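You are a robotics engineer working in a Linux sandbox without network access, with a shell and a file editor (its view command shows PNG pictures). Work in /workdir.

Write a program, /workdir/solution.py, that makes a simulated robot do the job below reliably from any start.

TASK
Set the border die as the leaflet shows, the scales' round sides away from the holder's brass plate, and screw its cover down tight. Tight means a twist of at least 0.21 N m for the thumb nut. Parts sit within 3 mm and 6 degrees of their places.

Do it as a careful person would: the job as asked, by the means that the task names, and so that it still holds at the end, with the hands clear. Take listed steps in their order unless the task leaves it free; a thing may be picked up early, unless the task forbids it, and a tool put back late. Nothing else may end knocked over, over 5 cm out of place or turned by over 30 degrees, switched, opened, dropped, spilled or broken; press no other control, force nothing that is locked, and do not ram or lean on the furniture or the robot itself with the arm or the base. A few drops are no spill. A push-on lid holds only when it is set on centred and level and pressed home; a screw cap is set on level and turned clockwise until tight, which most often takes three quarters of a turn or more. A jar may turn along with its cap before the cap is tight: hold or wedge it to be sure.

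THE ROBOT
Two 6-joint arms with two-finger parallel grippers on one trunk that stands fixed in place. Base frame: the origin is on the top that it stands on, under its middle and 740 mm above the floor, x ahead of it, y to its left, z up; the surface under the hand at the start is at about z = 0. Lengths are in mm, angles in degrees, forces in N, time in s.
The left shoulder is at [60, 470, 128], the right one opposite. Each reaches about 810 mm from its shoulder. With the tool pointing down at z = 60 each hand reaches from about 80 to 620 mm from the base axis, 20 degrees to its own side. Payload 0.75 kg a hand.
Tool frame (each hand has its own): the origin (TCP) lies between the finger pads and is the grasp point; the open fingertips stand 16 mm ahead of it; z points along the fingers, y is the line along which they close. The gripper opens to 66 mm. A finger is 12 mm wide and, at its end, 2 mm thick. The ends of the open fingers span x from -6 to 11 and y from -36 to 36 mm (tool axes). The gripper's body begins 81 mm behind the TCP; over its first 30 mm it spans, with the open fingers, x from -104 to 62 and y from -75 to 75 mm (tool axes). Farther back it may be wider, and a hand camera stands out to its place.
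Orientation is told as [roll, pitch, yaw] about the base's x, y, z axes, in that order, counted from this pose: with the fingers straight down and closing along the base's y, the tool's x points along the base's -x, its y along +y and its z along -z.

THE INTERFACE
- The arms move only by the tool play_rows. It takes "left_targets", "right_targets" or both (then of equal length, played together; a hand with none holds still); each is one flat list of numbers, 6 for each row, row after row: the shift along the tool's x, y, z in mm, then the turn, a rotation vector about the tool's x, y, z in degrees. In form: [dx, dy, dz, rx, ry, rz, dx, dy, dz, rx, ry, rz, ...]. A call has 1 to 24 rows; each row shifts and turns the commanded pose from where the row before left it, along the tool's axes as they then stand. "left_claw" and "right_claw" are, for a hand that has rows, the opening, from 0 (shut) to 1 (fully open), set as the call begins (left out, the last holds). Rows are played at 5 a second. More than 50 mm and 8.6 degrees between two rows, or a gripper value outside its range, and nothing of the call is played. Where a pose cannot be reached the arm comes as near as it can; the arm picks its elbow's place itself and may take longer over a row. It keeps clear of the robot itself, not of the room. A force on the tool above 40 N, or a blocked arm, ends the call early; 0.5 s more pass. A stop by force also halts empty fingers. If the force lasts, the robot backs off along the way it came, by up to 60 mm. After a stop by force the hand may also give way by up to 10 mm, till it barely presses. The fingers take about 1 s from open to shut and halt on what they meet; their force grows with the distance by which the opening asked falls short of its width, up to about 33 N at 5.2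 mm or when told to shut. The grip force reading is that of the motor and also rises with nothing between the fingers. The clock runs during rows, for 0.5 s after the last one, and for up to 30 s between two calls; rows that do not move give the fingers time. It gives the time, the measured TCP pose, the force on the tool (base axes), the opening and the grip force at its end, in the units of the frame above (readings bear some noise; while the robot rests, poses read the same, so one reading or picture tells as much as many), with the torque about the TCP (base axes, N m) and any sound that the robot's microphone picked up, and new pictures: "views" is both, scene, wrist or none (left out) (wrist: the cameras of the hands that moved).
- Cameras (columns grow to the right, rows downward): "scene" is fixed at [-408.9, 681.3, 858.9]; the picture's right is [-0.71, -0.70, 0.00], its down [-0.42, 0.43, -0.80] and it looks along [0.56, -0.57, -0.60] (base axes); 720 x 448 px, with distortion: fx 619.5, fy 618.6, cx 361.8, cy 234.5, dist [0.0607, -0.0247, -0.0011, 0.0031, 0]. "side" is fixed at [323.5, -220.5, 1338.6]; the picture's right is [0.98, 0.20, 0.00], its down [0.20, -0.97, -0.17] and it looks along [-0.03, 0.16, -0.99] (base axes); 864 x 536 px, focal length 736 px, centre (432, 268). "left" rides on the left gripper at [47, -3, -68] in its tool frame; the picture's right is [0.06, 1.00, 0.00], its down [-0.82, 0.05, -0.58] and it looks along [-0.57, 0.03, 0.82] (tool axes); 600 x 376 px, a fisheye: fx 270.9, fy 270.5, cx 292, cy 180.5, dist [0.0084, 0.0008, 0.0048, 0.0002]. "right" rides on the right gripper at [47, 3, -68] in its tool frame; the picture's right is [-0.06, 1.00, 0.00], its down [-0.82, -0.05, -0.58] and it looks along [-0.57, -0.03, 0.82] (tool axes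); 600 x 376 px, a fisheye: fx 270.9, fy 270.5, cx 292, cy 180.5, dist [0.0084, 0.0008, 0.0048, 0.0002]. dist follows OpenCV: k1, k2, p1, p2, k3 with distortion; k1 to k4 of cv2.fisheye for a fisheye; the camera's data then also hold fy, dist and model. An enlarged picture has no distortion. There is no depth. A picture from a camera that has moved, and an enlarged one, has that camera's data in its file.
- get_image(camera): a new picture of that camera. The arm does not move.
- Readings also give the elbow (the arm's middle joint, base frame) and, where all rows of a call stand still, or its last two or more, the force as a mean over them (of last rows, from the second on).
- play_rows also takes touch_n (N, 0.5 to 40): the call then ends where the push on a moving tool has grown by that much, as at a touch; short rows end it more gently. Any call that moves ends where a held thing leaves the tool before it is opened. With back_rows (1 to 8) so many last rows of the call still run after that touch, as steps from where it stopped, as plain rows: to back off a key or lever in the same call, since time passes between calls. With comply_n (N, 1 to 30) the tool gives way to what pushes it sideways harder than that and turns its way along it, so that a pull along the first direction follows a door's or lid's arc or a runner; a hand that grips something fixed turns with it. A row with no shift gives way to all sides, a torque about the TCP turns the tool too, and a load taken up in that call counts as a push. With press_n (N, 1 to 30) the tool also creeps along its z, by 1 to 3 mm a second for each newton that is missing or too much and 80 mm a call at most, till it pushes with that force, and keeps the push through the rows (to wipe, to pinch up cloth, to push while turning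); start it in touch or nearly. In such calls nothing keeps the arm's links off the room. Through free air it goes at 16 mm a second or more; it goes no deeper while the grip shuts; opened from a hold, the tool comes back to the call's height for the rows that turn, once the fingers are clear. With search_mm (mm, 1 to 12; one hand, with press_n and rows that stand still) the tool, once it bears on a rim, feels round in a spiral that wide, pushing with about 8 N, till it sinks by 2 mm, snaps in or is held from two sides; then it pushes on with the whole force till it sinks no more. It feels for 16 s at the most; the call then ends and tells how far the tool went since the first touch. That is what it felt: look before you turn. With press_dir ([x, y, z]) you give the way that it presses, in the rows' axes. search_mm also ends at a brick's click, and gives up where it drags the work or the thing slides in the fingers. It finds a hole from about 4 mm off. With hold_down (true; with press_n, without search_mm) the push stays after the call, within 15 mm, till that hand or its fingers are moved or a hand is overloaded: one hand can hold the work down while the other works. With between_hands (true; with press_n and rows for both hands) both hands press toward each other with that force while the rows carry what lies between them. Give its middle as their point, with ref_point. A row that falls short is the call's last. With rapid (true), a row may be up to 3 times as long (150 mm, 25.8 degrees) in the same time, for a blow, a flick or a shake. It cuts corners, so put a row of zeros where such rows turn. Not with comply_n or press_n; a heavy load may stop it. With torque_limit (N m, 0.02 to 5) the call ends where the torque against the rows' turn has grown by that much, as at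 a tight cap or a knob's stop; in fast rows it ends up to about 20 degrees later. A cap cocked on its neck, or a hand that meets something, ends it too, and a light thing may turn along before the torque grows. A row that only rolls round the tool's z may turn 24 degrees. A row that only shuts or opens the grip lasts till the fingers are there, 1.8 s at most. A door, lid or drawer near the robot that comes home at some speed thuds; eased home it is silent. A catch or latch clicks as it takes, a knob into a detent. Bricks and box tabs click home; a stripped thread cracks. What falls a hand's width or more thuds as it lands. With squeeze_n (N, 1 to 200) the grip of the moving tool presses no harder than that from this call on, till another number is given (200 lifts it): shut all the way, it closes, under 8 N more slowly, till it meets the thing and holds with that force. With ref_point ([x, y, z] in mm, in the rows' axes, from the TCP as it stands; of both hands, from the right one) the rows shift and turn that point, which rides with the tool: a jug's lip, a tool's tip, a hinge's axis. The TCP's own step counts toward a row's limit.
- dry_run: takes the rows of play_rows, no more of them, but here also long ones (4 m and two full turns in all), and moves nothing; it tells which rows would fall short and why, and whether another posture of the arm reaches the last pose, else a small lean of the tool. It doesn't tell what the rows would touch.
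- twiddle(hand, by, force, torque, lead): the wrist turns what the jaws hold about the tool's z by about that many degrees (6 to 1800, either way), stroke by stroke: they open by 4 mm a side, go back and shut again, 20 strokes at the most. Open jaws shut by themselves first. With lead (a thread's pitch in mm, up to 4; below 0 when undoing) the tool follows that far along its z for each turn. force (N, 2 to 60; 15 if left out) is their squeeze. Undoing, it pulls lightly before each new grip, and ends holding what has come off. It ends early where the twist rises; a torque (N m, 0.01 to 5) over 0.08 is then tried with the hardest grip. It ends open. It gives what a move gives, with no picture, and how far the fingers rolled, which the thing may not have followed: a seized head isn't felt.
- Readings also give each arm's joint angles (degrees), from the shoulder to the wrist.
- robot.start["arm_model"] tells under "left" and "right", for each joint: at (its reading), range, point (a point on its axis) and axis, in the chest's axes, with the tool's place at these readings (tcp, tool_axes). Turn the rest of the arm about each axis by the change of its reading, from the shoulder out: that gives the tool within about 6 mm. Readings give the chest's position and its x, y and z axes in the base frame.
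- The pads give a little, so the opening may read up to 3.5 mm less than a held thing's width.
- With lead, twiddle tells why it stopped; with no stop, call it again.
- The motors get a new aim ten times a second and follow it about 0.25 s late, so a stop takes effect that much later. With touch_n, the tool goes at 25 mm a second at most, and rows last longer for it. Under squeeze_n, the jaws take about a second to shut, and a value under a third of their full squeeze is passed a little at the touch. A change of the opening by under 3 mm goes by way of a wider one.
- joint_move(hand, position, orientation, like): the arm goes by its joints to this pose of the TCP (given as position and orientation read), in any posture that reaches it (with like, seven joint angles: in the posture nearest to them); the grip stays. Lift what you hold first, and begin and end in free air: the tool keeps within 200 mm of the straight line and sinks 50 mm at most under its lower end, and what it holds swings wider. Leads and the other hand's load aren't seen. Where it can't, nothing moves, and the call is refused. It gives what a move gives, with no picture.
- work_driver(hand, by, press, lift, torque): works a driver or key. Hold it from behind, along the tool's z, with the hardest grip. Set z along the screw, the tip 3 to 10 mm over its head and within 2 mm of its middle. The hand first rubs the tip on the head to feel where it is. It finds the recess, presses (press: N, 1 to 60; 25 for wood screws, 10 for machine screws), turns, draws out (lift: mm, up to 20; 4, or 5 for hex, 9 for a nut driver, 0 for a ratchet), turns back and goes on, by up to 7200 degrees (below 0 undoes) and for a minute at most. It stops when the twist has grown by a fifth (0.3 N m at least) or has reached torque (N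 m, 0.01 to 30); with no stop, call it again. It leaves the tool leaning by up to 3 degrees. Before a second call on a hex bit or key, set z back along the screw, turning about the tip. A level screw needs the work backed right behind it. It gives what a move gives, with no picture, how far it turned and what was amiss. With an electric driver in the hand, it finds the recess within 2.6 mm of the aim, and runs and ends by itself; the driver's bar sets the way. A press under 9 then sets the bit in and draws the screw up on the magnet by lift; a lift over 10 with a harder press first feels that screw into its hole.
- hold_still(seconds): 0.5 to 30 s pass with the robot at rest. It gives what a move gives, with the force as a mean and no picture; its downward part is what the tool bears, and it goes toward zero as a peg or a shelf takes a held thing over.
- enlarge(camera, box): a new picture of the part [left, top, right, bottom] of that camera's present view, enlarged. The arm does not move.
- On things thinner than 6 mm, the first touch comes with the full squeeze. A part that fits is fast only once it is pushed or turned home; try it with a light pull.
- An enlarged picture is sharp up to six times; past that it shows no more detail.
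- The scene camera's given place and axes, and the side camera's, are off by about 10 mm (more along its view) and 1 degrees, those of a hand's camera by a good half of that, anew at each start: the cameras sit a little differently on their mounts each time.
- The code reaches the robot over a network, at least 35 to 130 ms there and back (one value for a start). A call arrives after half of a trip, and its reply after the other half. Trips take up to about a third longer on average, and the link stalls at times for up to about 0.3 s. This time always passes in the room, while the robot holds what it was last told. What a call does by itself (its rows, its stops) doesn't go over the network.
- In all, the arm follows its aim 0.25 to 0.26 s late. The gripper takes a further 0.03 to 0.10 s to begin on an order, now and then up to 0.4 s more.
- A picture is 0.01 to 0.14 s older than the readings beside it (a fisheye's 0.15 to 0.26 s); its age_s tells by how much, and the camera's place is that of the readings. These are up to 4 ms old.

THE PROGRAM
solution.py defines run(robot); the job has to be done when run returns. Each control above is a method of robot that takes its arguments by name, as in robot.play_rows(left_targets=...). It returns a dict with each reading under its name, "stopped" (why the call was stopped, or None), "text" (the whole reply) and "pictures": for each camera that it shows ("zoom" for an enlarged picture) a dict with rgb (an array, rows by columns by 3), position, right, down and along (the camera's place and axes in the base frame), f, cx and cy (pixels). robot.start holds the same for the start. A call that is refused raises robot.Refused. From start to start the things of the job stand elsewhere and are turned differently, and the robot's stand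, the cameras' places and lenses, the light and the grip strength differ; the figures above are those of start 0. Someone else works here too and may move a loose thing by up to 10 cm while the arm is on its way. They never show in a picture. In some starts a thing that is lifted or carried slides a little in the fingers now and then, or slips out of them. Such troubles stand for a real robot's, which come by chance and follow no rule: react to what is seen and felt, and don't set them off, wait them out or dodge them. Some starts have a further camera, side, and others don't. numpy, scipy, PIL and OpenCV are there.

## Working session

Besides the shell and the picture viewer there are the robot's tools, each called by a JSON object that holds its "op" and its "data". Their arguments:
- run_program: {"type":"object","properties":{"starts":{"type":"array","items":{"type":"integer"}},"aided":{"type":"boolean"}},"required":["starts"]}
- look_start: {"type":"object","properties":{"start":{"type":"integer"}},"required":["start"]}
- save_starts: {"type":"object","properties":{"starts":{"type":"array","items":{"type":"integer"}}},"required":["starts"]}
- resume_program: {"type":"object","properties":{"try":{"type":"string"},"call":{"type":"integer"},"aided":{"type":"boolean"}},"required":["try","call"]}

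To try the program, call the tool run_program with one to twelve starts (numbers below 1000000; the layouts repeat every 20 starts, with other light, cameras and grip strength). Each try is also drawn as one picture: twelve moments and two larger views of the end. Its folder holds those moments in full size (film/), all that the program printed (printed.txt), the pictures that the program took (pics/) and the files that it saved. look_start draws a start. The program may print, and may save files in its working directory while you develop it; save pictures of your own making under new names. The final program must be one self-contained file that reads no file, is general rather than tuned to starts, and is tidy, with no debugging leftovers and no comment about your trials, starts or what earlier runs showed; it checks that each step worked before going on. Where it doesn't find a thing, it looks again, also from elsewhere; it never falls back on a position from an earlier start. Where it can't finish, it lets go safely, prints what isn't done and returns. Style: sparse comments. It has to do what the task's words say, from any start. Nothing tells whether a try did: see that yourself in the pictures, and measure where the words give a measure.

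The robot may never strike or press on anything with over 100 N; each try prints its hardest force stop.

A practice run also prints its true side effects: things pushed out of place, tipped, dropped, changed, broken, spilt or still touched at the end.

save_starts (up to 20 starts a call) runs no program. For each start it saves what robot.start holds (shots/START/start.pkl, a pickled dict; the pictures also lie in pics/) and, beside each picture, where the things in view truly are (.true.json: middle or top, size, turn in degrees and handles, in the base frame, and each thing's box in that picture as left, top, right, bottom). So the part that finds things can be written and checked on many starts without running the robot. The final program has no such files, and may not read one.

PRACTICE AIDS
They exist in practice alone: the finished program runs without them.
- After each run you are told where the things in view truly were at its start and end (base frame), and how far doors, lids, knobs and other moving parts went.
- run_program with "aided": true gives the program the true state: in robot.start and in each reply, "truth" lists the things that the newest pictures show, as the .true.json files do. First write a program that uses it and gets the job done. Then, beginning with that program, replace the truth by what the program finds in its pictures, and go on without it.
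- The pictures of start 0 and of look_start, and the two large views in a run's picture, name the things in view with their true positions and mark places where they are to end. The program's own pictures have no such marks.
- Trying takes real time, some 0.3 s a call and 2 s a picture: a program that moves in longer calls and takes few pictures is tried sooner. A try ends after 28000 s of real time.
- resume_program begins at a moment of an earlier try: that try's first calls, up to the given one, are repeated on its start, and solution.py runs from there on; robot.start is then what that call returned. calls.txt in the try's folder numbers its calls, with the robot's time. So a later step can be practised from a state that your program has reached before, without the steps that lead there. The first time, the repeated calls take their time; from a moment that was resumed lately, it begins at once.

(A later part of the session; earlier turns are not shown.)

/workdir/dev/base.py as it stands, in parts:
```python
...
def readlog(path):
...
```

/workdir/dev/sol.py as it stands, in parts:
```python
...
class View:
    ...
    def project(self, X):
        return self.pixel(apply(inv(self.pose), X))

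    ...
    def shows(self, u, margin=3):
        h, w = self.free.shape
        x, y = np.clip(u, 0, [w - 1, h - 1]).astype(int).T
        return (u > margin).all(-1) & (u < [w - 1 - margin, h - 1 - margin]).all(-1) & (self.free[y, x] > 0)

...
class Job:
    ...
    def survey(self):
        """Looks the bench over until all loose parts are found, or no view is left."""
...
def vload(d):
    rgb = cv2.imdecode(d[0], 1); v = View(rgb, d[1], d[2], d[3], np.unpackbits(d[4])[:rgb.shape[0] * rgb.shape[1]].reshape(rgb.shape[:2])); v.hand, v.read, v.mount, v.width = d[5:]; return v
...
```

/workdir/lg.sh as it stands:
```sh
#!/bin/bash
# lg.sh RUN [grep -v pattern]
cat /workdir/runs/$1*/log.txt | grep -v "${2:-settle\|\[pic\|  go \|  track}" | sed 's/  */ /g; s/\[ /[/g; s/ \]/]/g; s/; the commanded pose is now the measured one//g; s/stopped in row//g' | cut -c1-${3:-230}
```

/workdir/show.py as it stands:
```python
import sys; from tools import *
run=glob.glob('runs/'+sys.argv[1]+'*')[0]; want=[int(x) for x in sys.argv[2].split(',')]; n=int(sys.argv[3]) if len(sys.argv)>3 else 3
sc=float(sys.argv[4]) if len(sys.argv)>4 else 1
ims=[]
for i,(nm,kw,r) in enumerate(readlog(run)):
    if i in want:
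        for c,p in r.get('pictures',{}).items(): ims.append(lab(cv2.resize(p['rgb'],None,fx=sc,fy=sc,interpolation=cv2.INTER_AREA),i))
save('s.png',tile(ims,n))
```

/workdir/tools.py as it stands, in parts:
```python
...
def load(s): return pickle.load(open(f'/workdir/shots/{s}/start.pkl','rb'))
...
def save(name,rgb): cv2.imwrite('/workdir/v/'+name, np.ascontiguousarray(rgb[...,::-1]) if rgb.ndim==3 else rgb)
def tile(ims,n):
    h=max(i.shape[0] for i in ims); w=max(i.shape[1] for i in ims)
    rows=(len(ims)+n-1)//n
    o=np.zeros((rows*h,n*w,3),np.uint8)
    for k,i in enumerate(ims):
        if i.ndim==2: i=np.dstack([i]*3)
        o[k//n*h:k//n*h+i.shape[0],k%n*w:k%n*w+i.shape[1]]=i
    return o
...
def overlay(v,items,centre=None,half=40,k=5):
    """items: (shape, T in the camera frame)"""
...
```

```bash
cd /workdir; ./lg.sh 016_start7 'settle\|\[pic\|  go \|  track\| holder \[\|found\|friction\|^ \[\|depth\|grip ' 150 | sed -n '8,140p'; grep -n "pic\|held\|SITS\|depth" runs/016_start24/log.txt | tail -32 | cut -c1-100 | head -20
```

```text
leaflet 474.32 4.17 [-161.84 269.84]
== checkpoint ready 60 cpu 18.9
plan red left 1.2 0 True [288.01 94.1 21.74] 0.0
 look red 1.0 [-0.11 -0.68 -1.13] 0.0 -24.93
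plan red left 0.0 0 True [288.01 94.1 21.74] 0.0
 held 0.9 1 [0.66 0.11 -1.51 0.01 -0.65 -0.8]
 held 0.93 1 [0.49 0.08 -0.2 -0.01 -0.75 -0.91]
 held 0.85 3 [0.38 -0.38 0.34 -0.19 -0.97 0.11]
 held 0.86 1 [-0.96 0.17 2.93 0.67 3.82 0.42]
 held 0.87 3 [0.7 -0.1 -0.58 0.2 -2.19 0.18]
 held 0.88 1 [-0.87 0.2 0.74 0.45 3.86 0.35]
 held 0.72 7 [-1.03 0.13 1.2 -0.73 -0.14 -1.06]
SITS red 0.93 [0.81 -0.66 -0.34 -0.58 -0.24 -0.27] 1.0
== checkpoint step0 109 cpu 21.81
plan blue left 1.22 0 True [288.02 68.42 21.89] 0.0
 look blue 0.98 [0.07 -1.98 -1.51] 0.0 84.33
plan blue left 0.02 0 True [288.02 68.42 21.89] 0.0
 held 0.83 7 [0.6 -0.32 -1.14 -0.7 -0.06 0.27]
 held 0.87 1 [0.82 -0.24 -0.9 -0.2 -1.02 -0.64]
 held 0.82 7 [0.36 0.12 2.04 0.44 0.86 0.61]
 held 0.74 7 [-1.1 -0.03 1.42 -0.01 1.2 -0.28]
SITS blue 0.95 [0.63 -0.64 -0.18 -0.61 -0.78 0.15] 0.7
== checkpoint step1 140 cpu 24.12
plan green right 1.74 0 True [288.14 42.54 21.88] 0.0
 look green 0.94 [0.22 0.58 11.04] 0.0 55.21
plan green right 0.54 0 True [288.14 42.54 21.88] 0.0
 held 0.9 1 [0.86 0.31 -1.54 -0.26 -1.2 0.54]
 held 0.89 1 [0.44 -0.2 0.15 -0.16 -1.13 0.39]
 held 0.87 1 [-0.27 0.28 0.6 0.65 -0.33 0.25]
 [152 stopped:  9 (right hand): the held thing left the tool]
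TROUBLE a part slipped out of the fingers
plan green right 14.33 45 False [220. 30. 12.] 0.0
TROUBLE the green part is not where it was
missing ['green']
missing ['green']
missing ['green']
plan green right 14.46 45 False [220. 30. 12.] 0.0
 look green 0.67 [0.55 -0.79 0.96] 91.85 -76.38
plan green right 12.56 45 False [220. 30. 12.] 0.0
 held 0.81 6 [1.29 0.81 -2.06 -4.15 2.86 -3.2]
 held 0.68 7 [-0.9 -1.01 -0.46 -0.33 6.04 -1.54]
 held 0.69 7 [-4.14 0.58 5.58 -0.25 24.45 -2.05]
 held 0.76 7 [-0.05 -0.2 0.32 -1.44 -5.13 0.99]
 down [0.25 0. 1.32 -0.24 -0.02 -0.13]
plan green left 1.29 0 True [288.3 42.5 21.85] 0.0
 look green 0.94 [-1.49 -13.04 -1.57] 0.0 0.86
plan green left 0.09 0 True [288.3 42.5 21.85] 0.0
 held 0.86 1 [0.5 -0.53 -1.18 -0.07 -0.42 1.71]
 held 0.8 7 [-0.54 -0.11 0.76 -0.38 0.11 -0.46]
 held 0.79 7 [0.59 -0.23 -0.36 -0.81 -1.4 -0.14]
 held 0.78 7 [0.45 0.18 -0.79 1.78 1.53 0.95]
SITS green 0.92 [0.53 0.47 -0.05 0.6 -0.37 0.18] 1.0
== checkpoint step2 291 cpu 206.27
plan yellow left 1.36 0 True [288.44 16.6 21.83] 0.0
 look yellow 1.01 [0.27 -0.29 0.15] 0.0 56.12
plan yellow left 0.16 0 True [288.44 16.6 21.83] 0.0
 held 0.9 1 [0.58 0.06 -1. 0.17 -0.12 -0.71]
 held 0.91 1 [-0.16 0.02 0.34 0.48 -0.08 -0.55]
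 held 0.88 1 [-0.16 0.08 2.34 -0.18 0.57 -0.71]
SITS yellow 0.95 [-0.6 -0.83 -0.13 -0.46 0.47 -0.39] 0.75
== checkpoint step3 310 cpu 207.78
plan blue right 1.2 0 True [288.14 -9.32 21.83] 0.0
 look blue 0.98 [-1.35 -1.1 -1.8] 0.0 67.78
plan blue right 0.0 0 True [288.14 -9.32 21.83] 0.0
 held 0.81 7 [0.27 0.71 -1.11 -0.03 -0.33 -0.77]
 held 0.77 7 [0.32 0.15 -0.55 -0.42 -1.19 -0.22]
 held 0.74 7 [-0.39 0.1 0.28 -0.21 0.93 0.23]
 held 0.74 7 [0.08 -0. -0.02 0.68 -0.44 -0.11]
SITS blue 0.88 [0.12 -0.56 -0.63 -0.05 0.3 0.37] 0.84
== checkpoint step4 340 cpu 209.44
plan red right 1.2 0 True [288.44 -35.2 21.97] 0.0
 look red 0.94 [0.34 -1.38 1.] 0.0 -49.7
plan red right 0.0 0 True [288.44 -35.2 21.97] 0.0
 held 0.85 1 [0.23 0.53 -0.55 -0.08 -0.4 -0.4]
 held 0.88 1 [-0.21 -0. 0.01 -0.23 -0.39 1.]
 held 0.78 7 [-0.21 0.05 0.07 -0.62 0.22 -0.06]
 held 0.83 7 [-0.62 -0.02 0.73 0.99 0.67 -0.05]
SITS red 0.9 [0.45 0.16 -0.58 -0.33 -0.03 0.53] 1.0
== checkpoint step5 369 cpu 211.25
plan cover left 1.34 0 True [287.96 29.07 45.4] 0.0
 look cover 0.86 [-0.06 1.45 0.] 0.0 0.29
plan cover left 0.14 0 True [287.96 29.07 45.4] 0.0
 [377 stopped:  12 (left hand): the force on the tool changed by as much as was asked; the commanded pose now lies on the row's line, as far along as 
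 held 0.81 1 [-1.57 0.02 -0.43 0.21 0.75 0.09]
 held 0.82 1 [-0.63 -0.38 0.14 -0.4 0.8 0.06]
 held 0.79 1 [0.21 -0. 0.47 -0.58 0.5 0.19]
== checkpoint cover 388 cpu 212.73
 held 0.77 1 [-0.37 -0.02 -0.47 0.77 0.43 -0.16]
 held 0.78 1 [-0.05 0.02 0.08 0.15 0.06 -0.25]
 held 0.81 1 [0.04 0. 0.21 -0.1 0.27 -0.06]
TROUBLE the cover did not go onto the studs
 held 0.8 1 [0.36 -0.3 0.48 -2.64 -0.19 0.28]
 down [1.1 -1.09 0.58 -0.33 -0.1 -0.02]
plan cover right 2.7 0 True [287.69 28.67 44.19] 0.0
 look cover 0.92 [0.16 2.1 -2.36] 0.0 0.72
plan cover right 2.45 0 True [287.69 28.67 44.19] 0.0
 held 0.82 1 [0.18 -1.07 0.08 -3.73 -0.08 0.11]
 held 0.81 1 [-0.22 -0.66 0.15 -2.82 -0.15 0.04]
== checkpoint cover 479 cpu 229.47
 held 0.91 1 [0.72 -0.36 3.17 -1.65 0.53 0.12]
 held 0.77 1 [-2.49 1.63 0.32 4.84 0.42 -0.06]
SITS cover 0.91 [0.82 0.28 -0.43 -0.49 0.39 -0.29] 1
== checkpoint step6 495 cpu 229.91
plan nut left 1.28 0 True [287.76 127.11 54.99] 0.0
 look nut 0.78 [2.25 -2.36 0.67] 0.0 0.0
plan nut left 0.08 0 True [287.76 127.11 54.99] 0.0
 held 0.68 7 [-0.83 0.11 -1.31 0.2 0.67 0.96]
 held 0.72 3 [1.17 -0.08 -0.21 -0.65 -4.09 -0.01]
 held 0.77 1 [-1.21 -0.03 -0.09 0.34 4.99 -0.42]
 nut in hand [-0.75 0.14 29.5 -0.47 0.85 -0.25]
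== checkpoint nut0 514 cpu 231.38
291:  [pic 198]
292:  held 0.93 1 [ 0.66 -0.01 -0.65  0.19 -0.47 -0.43]
294:  [pic 201]
295:  [pic 202]
296:  held 0.85 1 [ 0.52  0.01 -0.68 -0.68 -0.21  0.35]
302:  depth [ 3.5   4.56 -2.84  0.2  -0.09  0.16] [0.1, 1.9, -1.2]
303:  depth [-1.22 -1.33 -3.8   0.51 -0.37  0.11] [2.8, 3.7, -1.3]
304:  depth [-0.43 -0.56 -0.33  0.3  -0.26  0.02] [-1.6, -4.0, -1.4]
305:  depth [-0.59 -0.54  1.83  0.28 -0.   -0.01] [-4.3, -7.0, 1.9]
306:  [pic 211]
309:SITS red 0.85 [ 0.03  0.05 -0.1  -0.58 -0.01  0.23] 1.0
314:  [pic 214]
319:  [pic 217]
320:  held 0.85 1 [ 0.05  0.48 -0.42  2.84  0.01  0.06]
322:  [pic 220]
323:  held 0.89 1 [ 0.34  0.21  0.22  2.54  0.7  -0.11]
326:  [pic 222]
327:  held 0.86 1 [ 5.14 -0.44  3.52 -7.81  0.31 -0.09]
336:  depth [-1.74 -3.73 -9.28 -0.61 -0.01 -0.1 ] [0.0, 0.0, -2.9]
337:  depth [-1.27 -3.14  5.55 -0.61 -0.28 -0.39] [-4.0, 4.3, 5.6]
```

```bash
cd /workdir; grep -A12 "checkpoint cover" runs/016_start24/log.txt | cut -c1-100 | grep -v settle; grep -A100 "checkpoint cover 388" runs/016_start7/log.txt | grep -v "go\|track" | cut -c1-100 | head -42; python3 show.py 016_start24 217,222,233,236 2 0.9
```

```text
== checkpoint cover 220 cpu 29.86
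  go left [1] -2.0 [246.82  33.86  93.12]
  [pic 222]
  held 0.86 1 [ 5.14 -0.44  3.52 -7.81  0.31 -0.09]
  track 0.79
  holder [ 0.19 -0.56 -1.76  1.47 -0.13  0.73]
  depth [-1.74 -3.73 -9.28 -0.61 -0.01 -0.1 ] [0.0, 0.0, -2.9]
== checkpoint cover 388 cpu 212.73
  [pic 391]
  held 0.77 1 [-0.37 -0.02 -0.47  0.77  0.43 -0.16]
  holder [ 0.19  0.9  -0.06 -0.33 -0.06 -0.19]
   settle [0.4  0.42 9.75] [-0.59 -0.36  0.09]
   settle [-0.33  1.2   2.68] [-0.19 -0.16  0.11]
   settle [ 0.5  -0.92  1.09] [-0.29 -0.16  0.11]
   settle [-0.07  0.55  0.12] [0.11 0.04 0.1 ]
  depth [ 0.6  -1.84 -0.63 -0.89 -0.38  0.07] [-0.1, 1.9, 1.1]
  depth [ 0.92 -1.63 -0.65 -0.89 -0.48 -0.03] [1.9, -2.5, 3.2]
  depth [ 1.02 -1.75 -0.55 -0.99 -0.48  0.07] [1.4, -1.3, 3.4]
  [pic 410]
  held 0.78 1 [-0.05  0.02  0.08  0.15  0.06 -0.25]
  holder [ 0.44 -1.04 -0.38 -0.09 -0.53  0.23]
   settle [-0.89  1.19  3.79] [0.05 0.3  0.29]
   settle [ 0.33  0.33 -1.17] [ 0.04 -0.11 -0.08]
  depth [ 1.58 -2.45 -0.12 -0.85 -0.52 -0.03] [0.6, -2.1, 3.9]
  depth [ 1.39 -3.04 -0.22 -0.84 -0.52  0.06] [1.7, -3.2, 6.1]
  depth [ 1.46 -2.56 -0.1  -0.84 -0.42  0.16] [1.7, -2.4, 4.9]
  [pic 427]
  held 0.81 1 [ 0.04  0.    0.21 -0.1   0.27 -0.06]
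  holder [-0.38  0.57  0.05 -0.05 -0.52  0.01]
   settle [ 0.3  -0.85  3.97] [-0.32 -0.11  0.06]
   settle [-0.46  0.63  1.2 ] [0.08 0.09 0.06]
   settle [ 0.32 -1.12  0.18] [-0.22 -0.11  0.07]
   settle [-0.69  0.87 -0.28] [0.28 0.2  0.06]
   settle [ 0.2  -1.23 -0.31] [-0.22 -0.01  0.07]
   settle [-0.79  1.69 -1.98] [0.38 0.19 0.07]
  depth [ 1.23 -2.22 -0.36 -0.71 -0.42  0.01] [2.4, -2.6, 5.6]
  depth [ 1.53 -2.29 -0.16 -0.61 -0.42  0.2 ] [1.1, -2.8, 4.8]
  depth [ 1.84 -2.25 -0.26 -0.81 -0.42  0.21] [-1.8, 2.9, 0.2]
  [pic 450]
  held 0.8 1 [ 0.36 -0.3   0.48 -2.64 -0.19  0.28]
   settle [ 0.51 -1.11 -0.88] [-0.03  0.02 -0.06]
  down [ 1.1  -1.09  0.58 -0.33 -0.1  -0.02]
  [pic 456]
  [pic 458]
  [pic 460]
  [pic 462]
  [pic 465]
  [pic 467]
  [pic 469]
```

View /workdir/v/s.png

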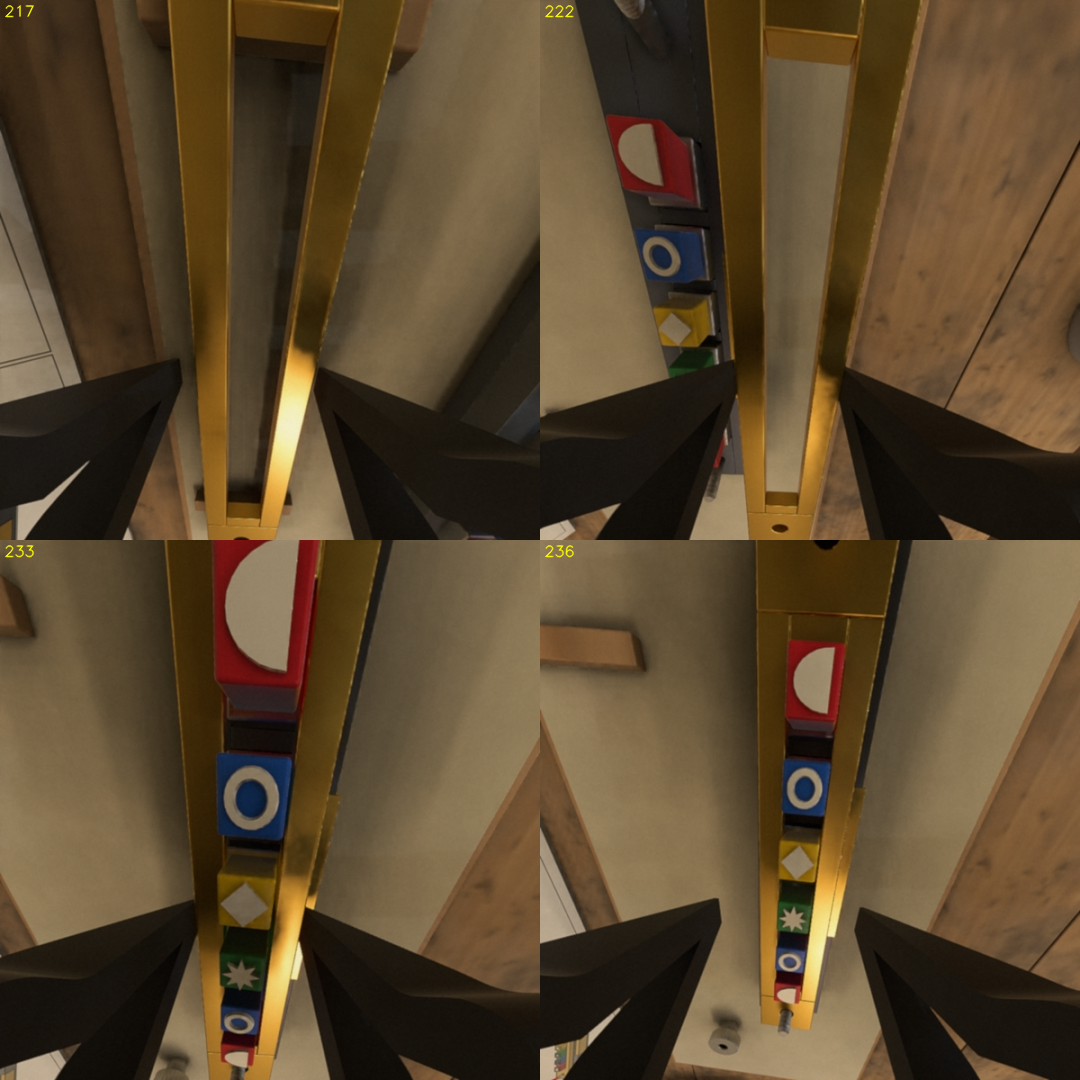

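```bash
cd /workdir; for s in 24 7; do grep -B1 "  holder \[" runs/016_start$s/log.txt | grep -v "^--" | paste - - | sed 's/  */ /g' | cut -c1-80 > /tmp/h$s; done; paste /tmp/h24 /tmp/h7 | column -t -s$'\t'; python3 show.py 016_start7 391,409,410,510,513,514 3 0.8; ./lg.sh 016_start7 xxx | tail -22 | grep pic | tr '\n' ' '
```

```text
 [pic 508]  [pic 511]  [pic 513]  [pic 514] bash: column: command not found
```

View /workdir/v/s.png

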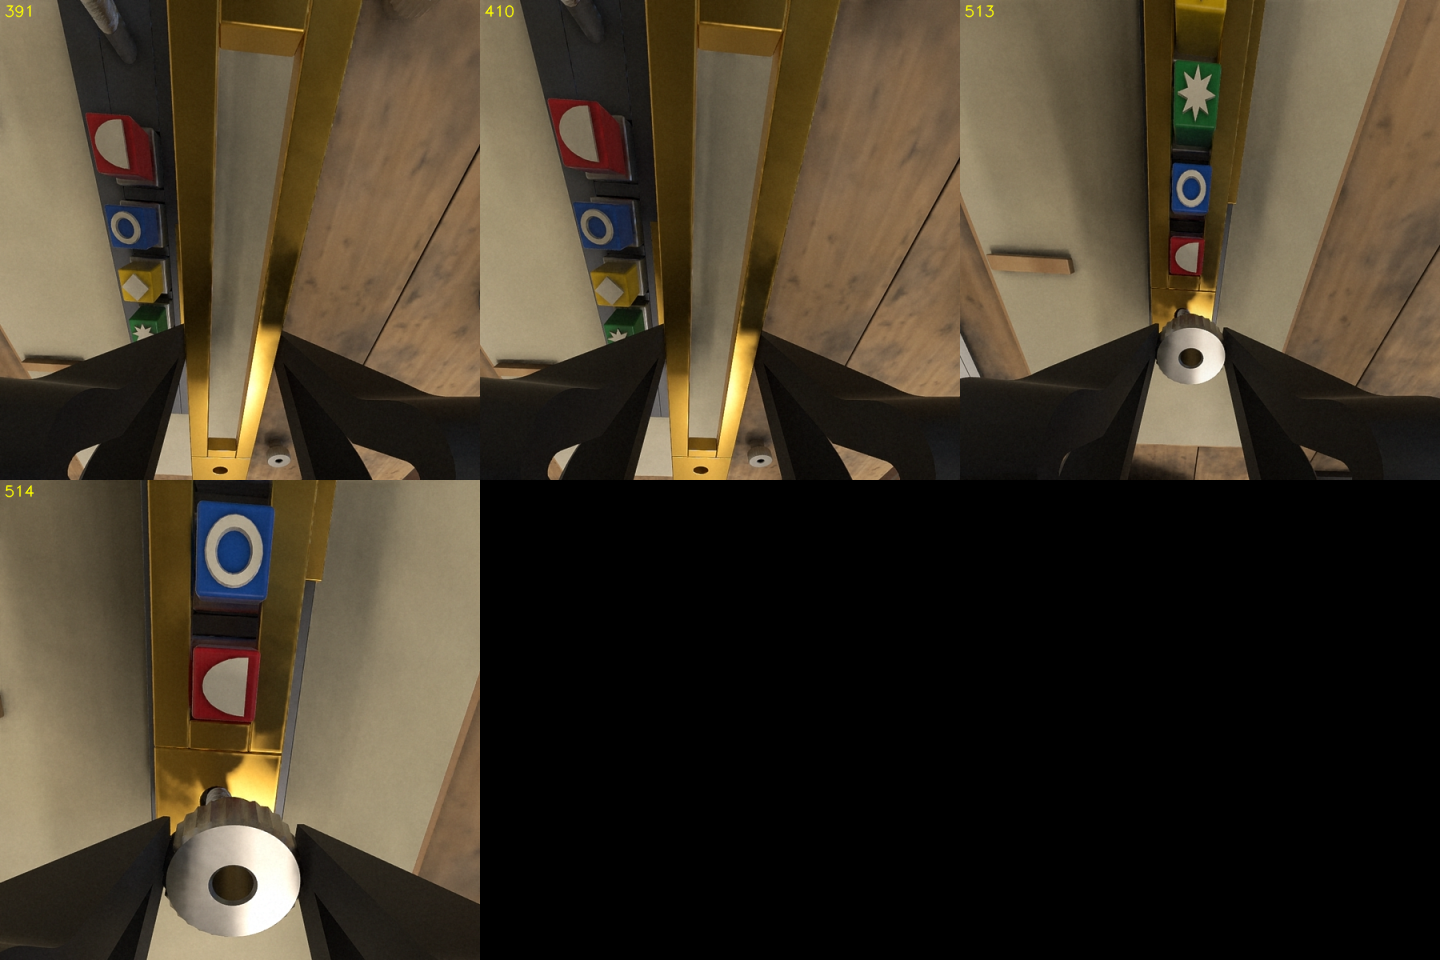

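```bash
cd /workdir; paste /tmp/h24 /tmp/h7 | sed 's/ track //g; s/ holder//g'; cat > t23.py <<'E'
import sys; from tools import *
exec(open('dev/sol.py').read())
def surv(run):
    out=[]
    with open(glob.glob('runs/'+run+'*/survey.pkl')[0],'rb') as f:
        while True:
            try: out.append(vload(pickle.load(f)))
            except EOFError: return out
if __name__=='__main__':
    ims=[]
    for run,P in (('006_start2',(186,-296,14)),('016_start7',(162,235,13)),('016_start7',(172,-105,13))):
        for v in surv(run)[:8]:
            u=v.project(np.array(P,float))
            if v.shows(u[None],30)[0]: ims.append(overlay(v,[],u,35,4))
    L=readlog('runs/016_start7')
    for i in (497,499,501,502,503,504,505,508):
        if 'zoom' in L[i][2].get('pictures',{}): ims.append(lab(cv2.resize(L[i][2]['pictures']['zoom']['rgb'][280:500,190:410],(280,280),interpolation=cv2.INTER_CUBIC),i))
    save('s.png',tile(ims[:15],5))
E
python3 t23.py
```

```text
0.89	 [ 0.13 0.21 0.17 0.1 -0.2 -0.08]	0.87	 [-0.41 -0.03 -0.16 0.3 0.3 -0.13]
0.94	 [ 0.19 0.11 0.2 -0.32 -0. 0.01]	0.94	 [ 0.62 -0.12 0.56 -0.18 -0.1 0.09]
0.92	 [ 0.04 -0. 0.26 -0.22 -0.17 0.19]	0.94	 [ 0.2 0.45 0.04 -0.11 0.05 0.23]
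0.89	 [-0.35 0.06 -0.57 -0.1 0.2 0.04]	0.92	 [-0.22 -0.15 -0.17 -0.08 0.08 -0.19]
0.95	 [ 0.04 0.11 0.03 -0.27 0.02 -0.24]	0.96	 [-0.16 0.04 -0.02 -0.25 0.25 -0.15]
0.94	 [ 0.24 0.2 0.33 -0.2 -0.04 0.27]	0.95	 [-0.33 0.1 -0.26 -0.14 0.12 0.18]
0.86	 [-0.73 -0.35 -0.45 -0.12 0.49 -0.04]	0.93	 [ 0.36 -0.15 0.22 -0.16 -0.19 -0.04]
0.93	 [-0.03 0.18 0.12 0.13 0.05 -0.06]	0.95	 [ 0.1 0.32 0.04 -0.14 -0.01 0.16]
0.85	 [ 0.3 0.13 1.15 -0.05 -0.09 -0.07]	0.95	 [-0.44 -0.04 -0.26 -0.26 -0.1 -0.18]
0.94	 [-0.2 -0.3 -1.07 -0.27 0.15 -0.06]	0.87	 [-0.65 -0.2 -0.49 0.39 0.43 -0.07]
0.85	 [-0.22 -0.03 -0.22 -0.26 0.01 0.1 ]	0.86	 [0.25 0.2 0.23 0.42 0.23 0.03]
0.93	 [ 0.74 -0.11 0.25 0.11 -0.34 -0.02]	0.9	 [ 0.56 -0.05 0.23 0.46 0.42 0.05]
0.89	 [-0.21 0.01 -0.16 -0.18 -0.33 -0.02]	0.91	 [ 0.01 0. 0.01 0.46 0.41 -0. ]
0.91	 [ 0.15 0.17 -0.15 0.03 -0.34 0.05]	0.95	 [-0.04 -0.1 0.24 -0.1 -0.06 0.02]
0.86	 [ 0.23 -0.35 0.21 -0.21 -0.51 -0.06]	0.94	 [-0.08 0.25 0.01 -0.18 0.16 0.11]
0.79	 [ 0.19 -0.56 -1.76 1.47 -0.13 0.73]	0.94	 [ 0.18 -0.06 -0.26 -0.17 -0.16 -0.1 ]
0.7	 [ 2.37 3.34 -9.14 0.61 0.48 -0.08]	0.94	 [-0.16 0.1 0.11 -0.09 -0.14 0.04]
0.84	 [-0.88 1.86 0.26 2.27 0.02 -0.37]	0.94	 [-0.22 -0.01 -0.11 -0.08 0.08 -0.04]
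	0.91	 [-0.13 0.27 -0.06 0.03 -0.16 0.05]
	0.88	 [-0.54 -0.16 0.1 -0.02 0.77 0. ]
	0.85	 [0.8 0. 0.09 0.06 0.1 0.03]
	0.91	 [-0.33 -0.12 -0.52 0.13 -0.17 -0.02]
	0.89	 [-0.5 -0.23 -0.33 0.17 0.86 -0.1 ]
	0.87	 [ 0.65 -0.37 1.28 0. 0.03 0.11]
	0.93	 [ 0.19 0.9 -0.06 -0.33 -0.06 -0.19]
	0.96	 [ 0.44 -1.04 -0.38 -0.09 -0.53 0.23]
	0.9	 [-0.38 0.57 0.05 -0.05 -0.52 0.01]
	0.87	 [-0.51 -0.82 -0.82 0.48 0.26 -0.22]
	0.84	 [ 0.92 0.82 1.17 -0.19 -0.2 -0.11]
	0.9	 [-0.41 -0.39 0.63 -0.23 0.59 0.28]
	0.97	 [-0.69 -0.73 -5.55 0.47 -0.04 -0.09]
```

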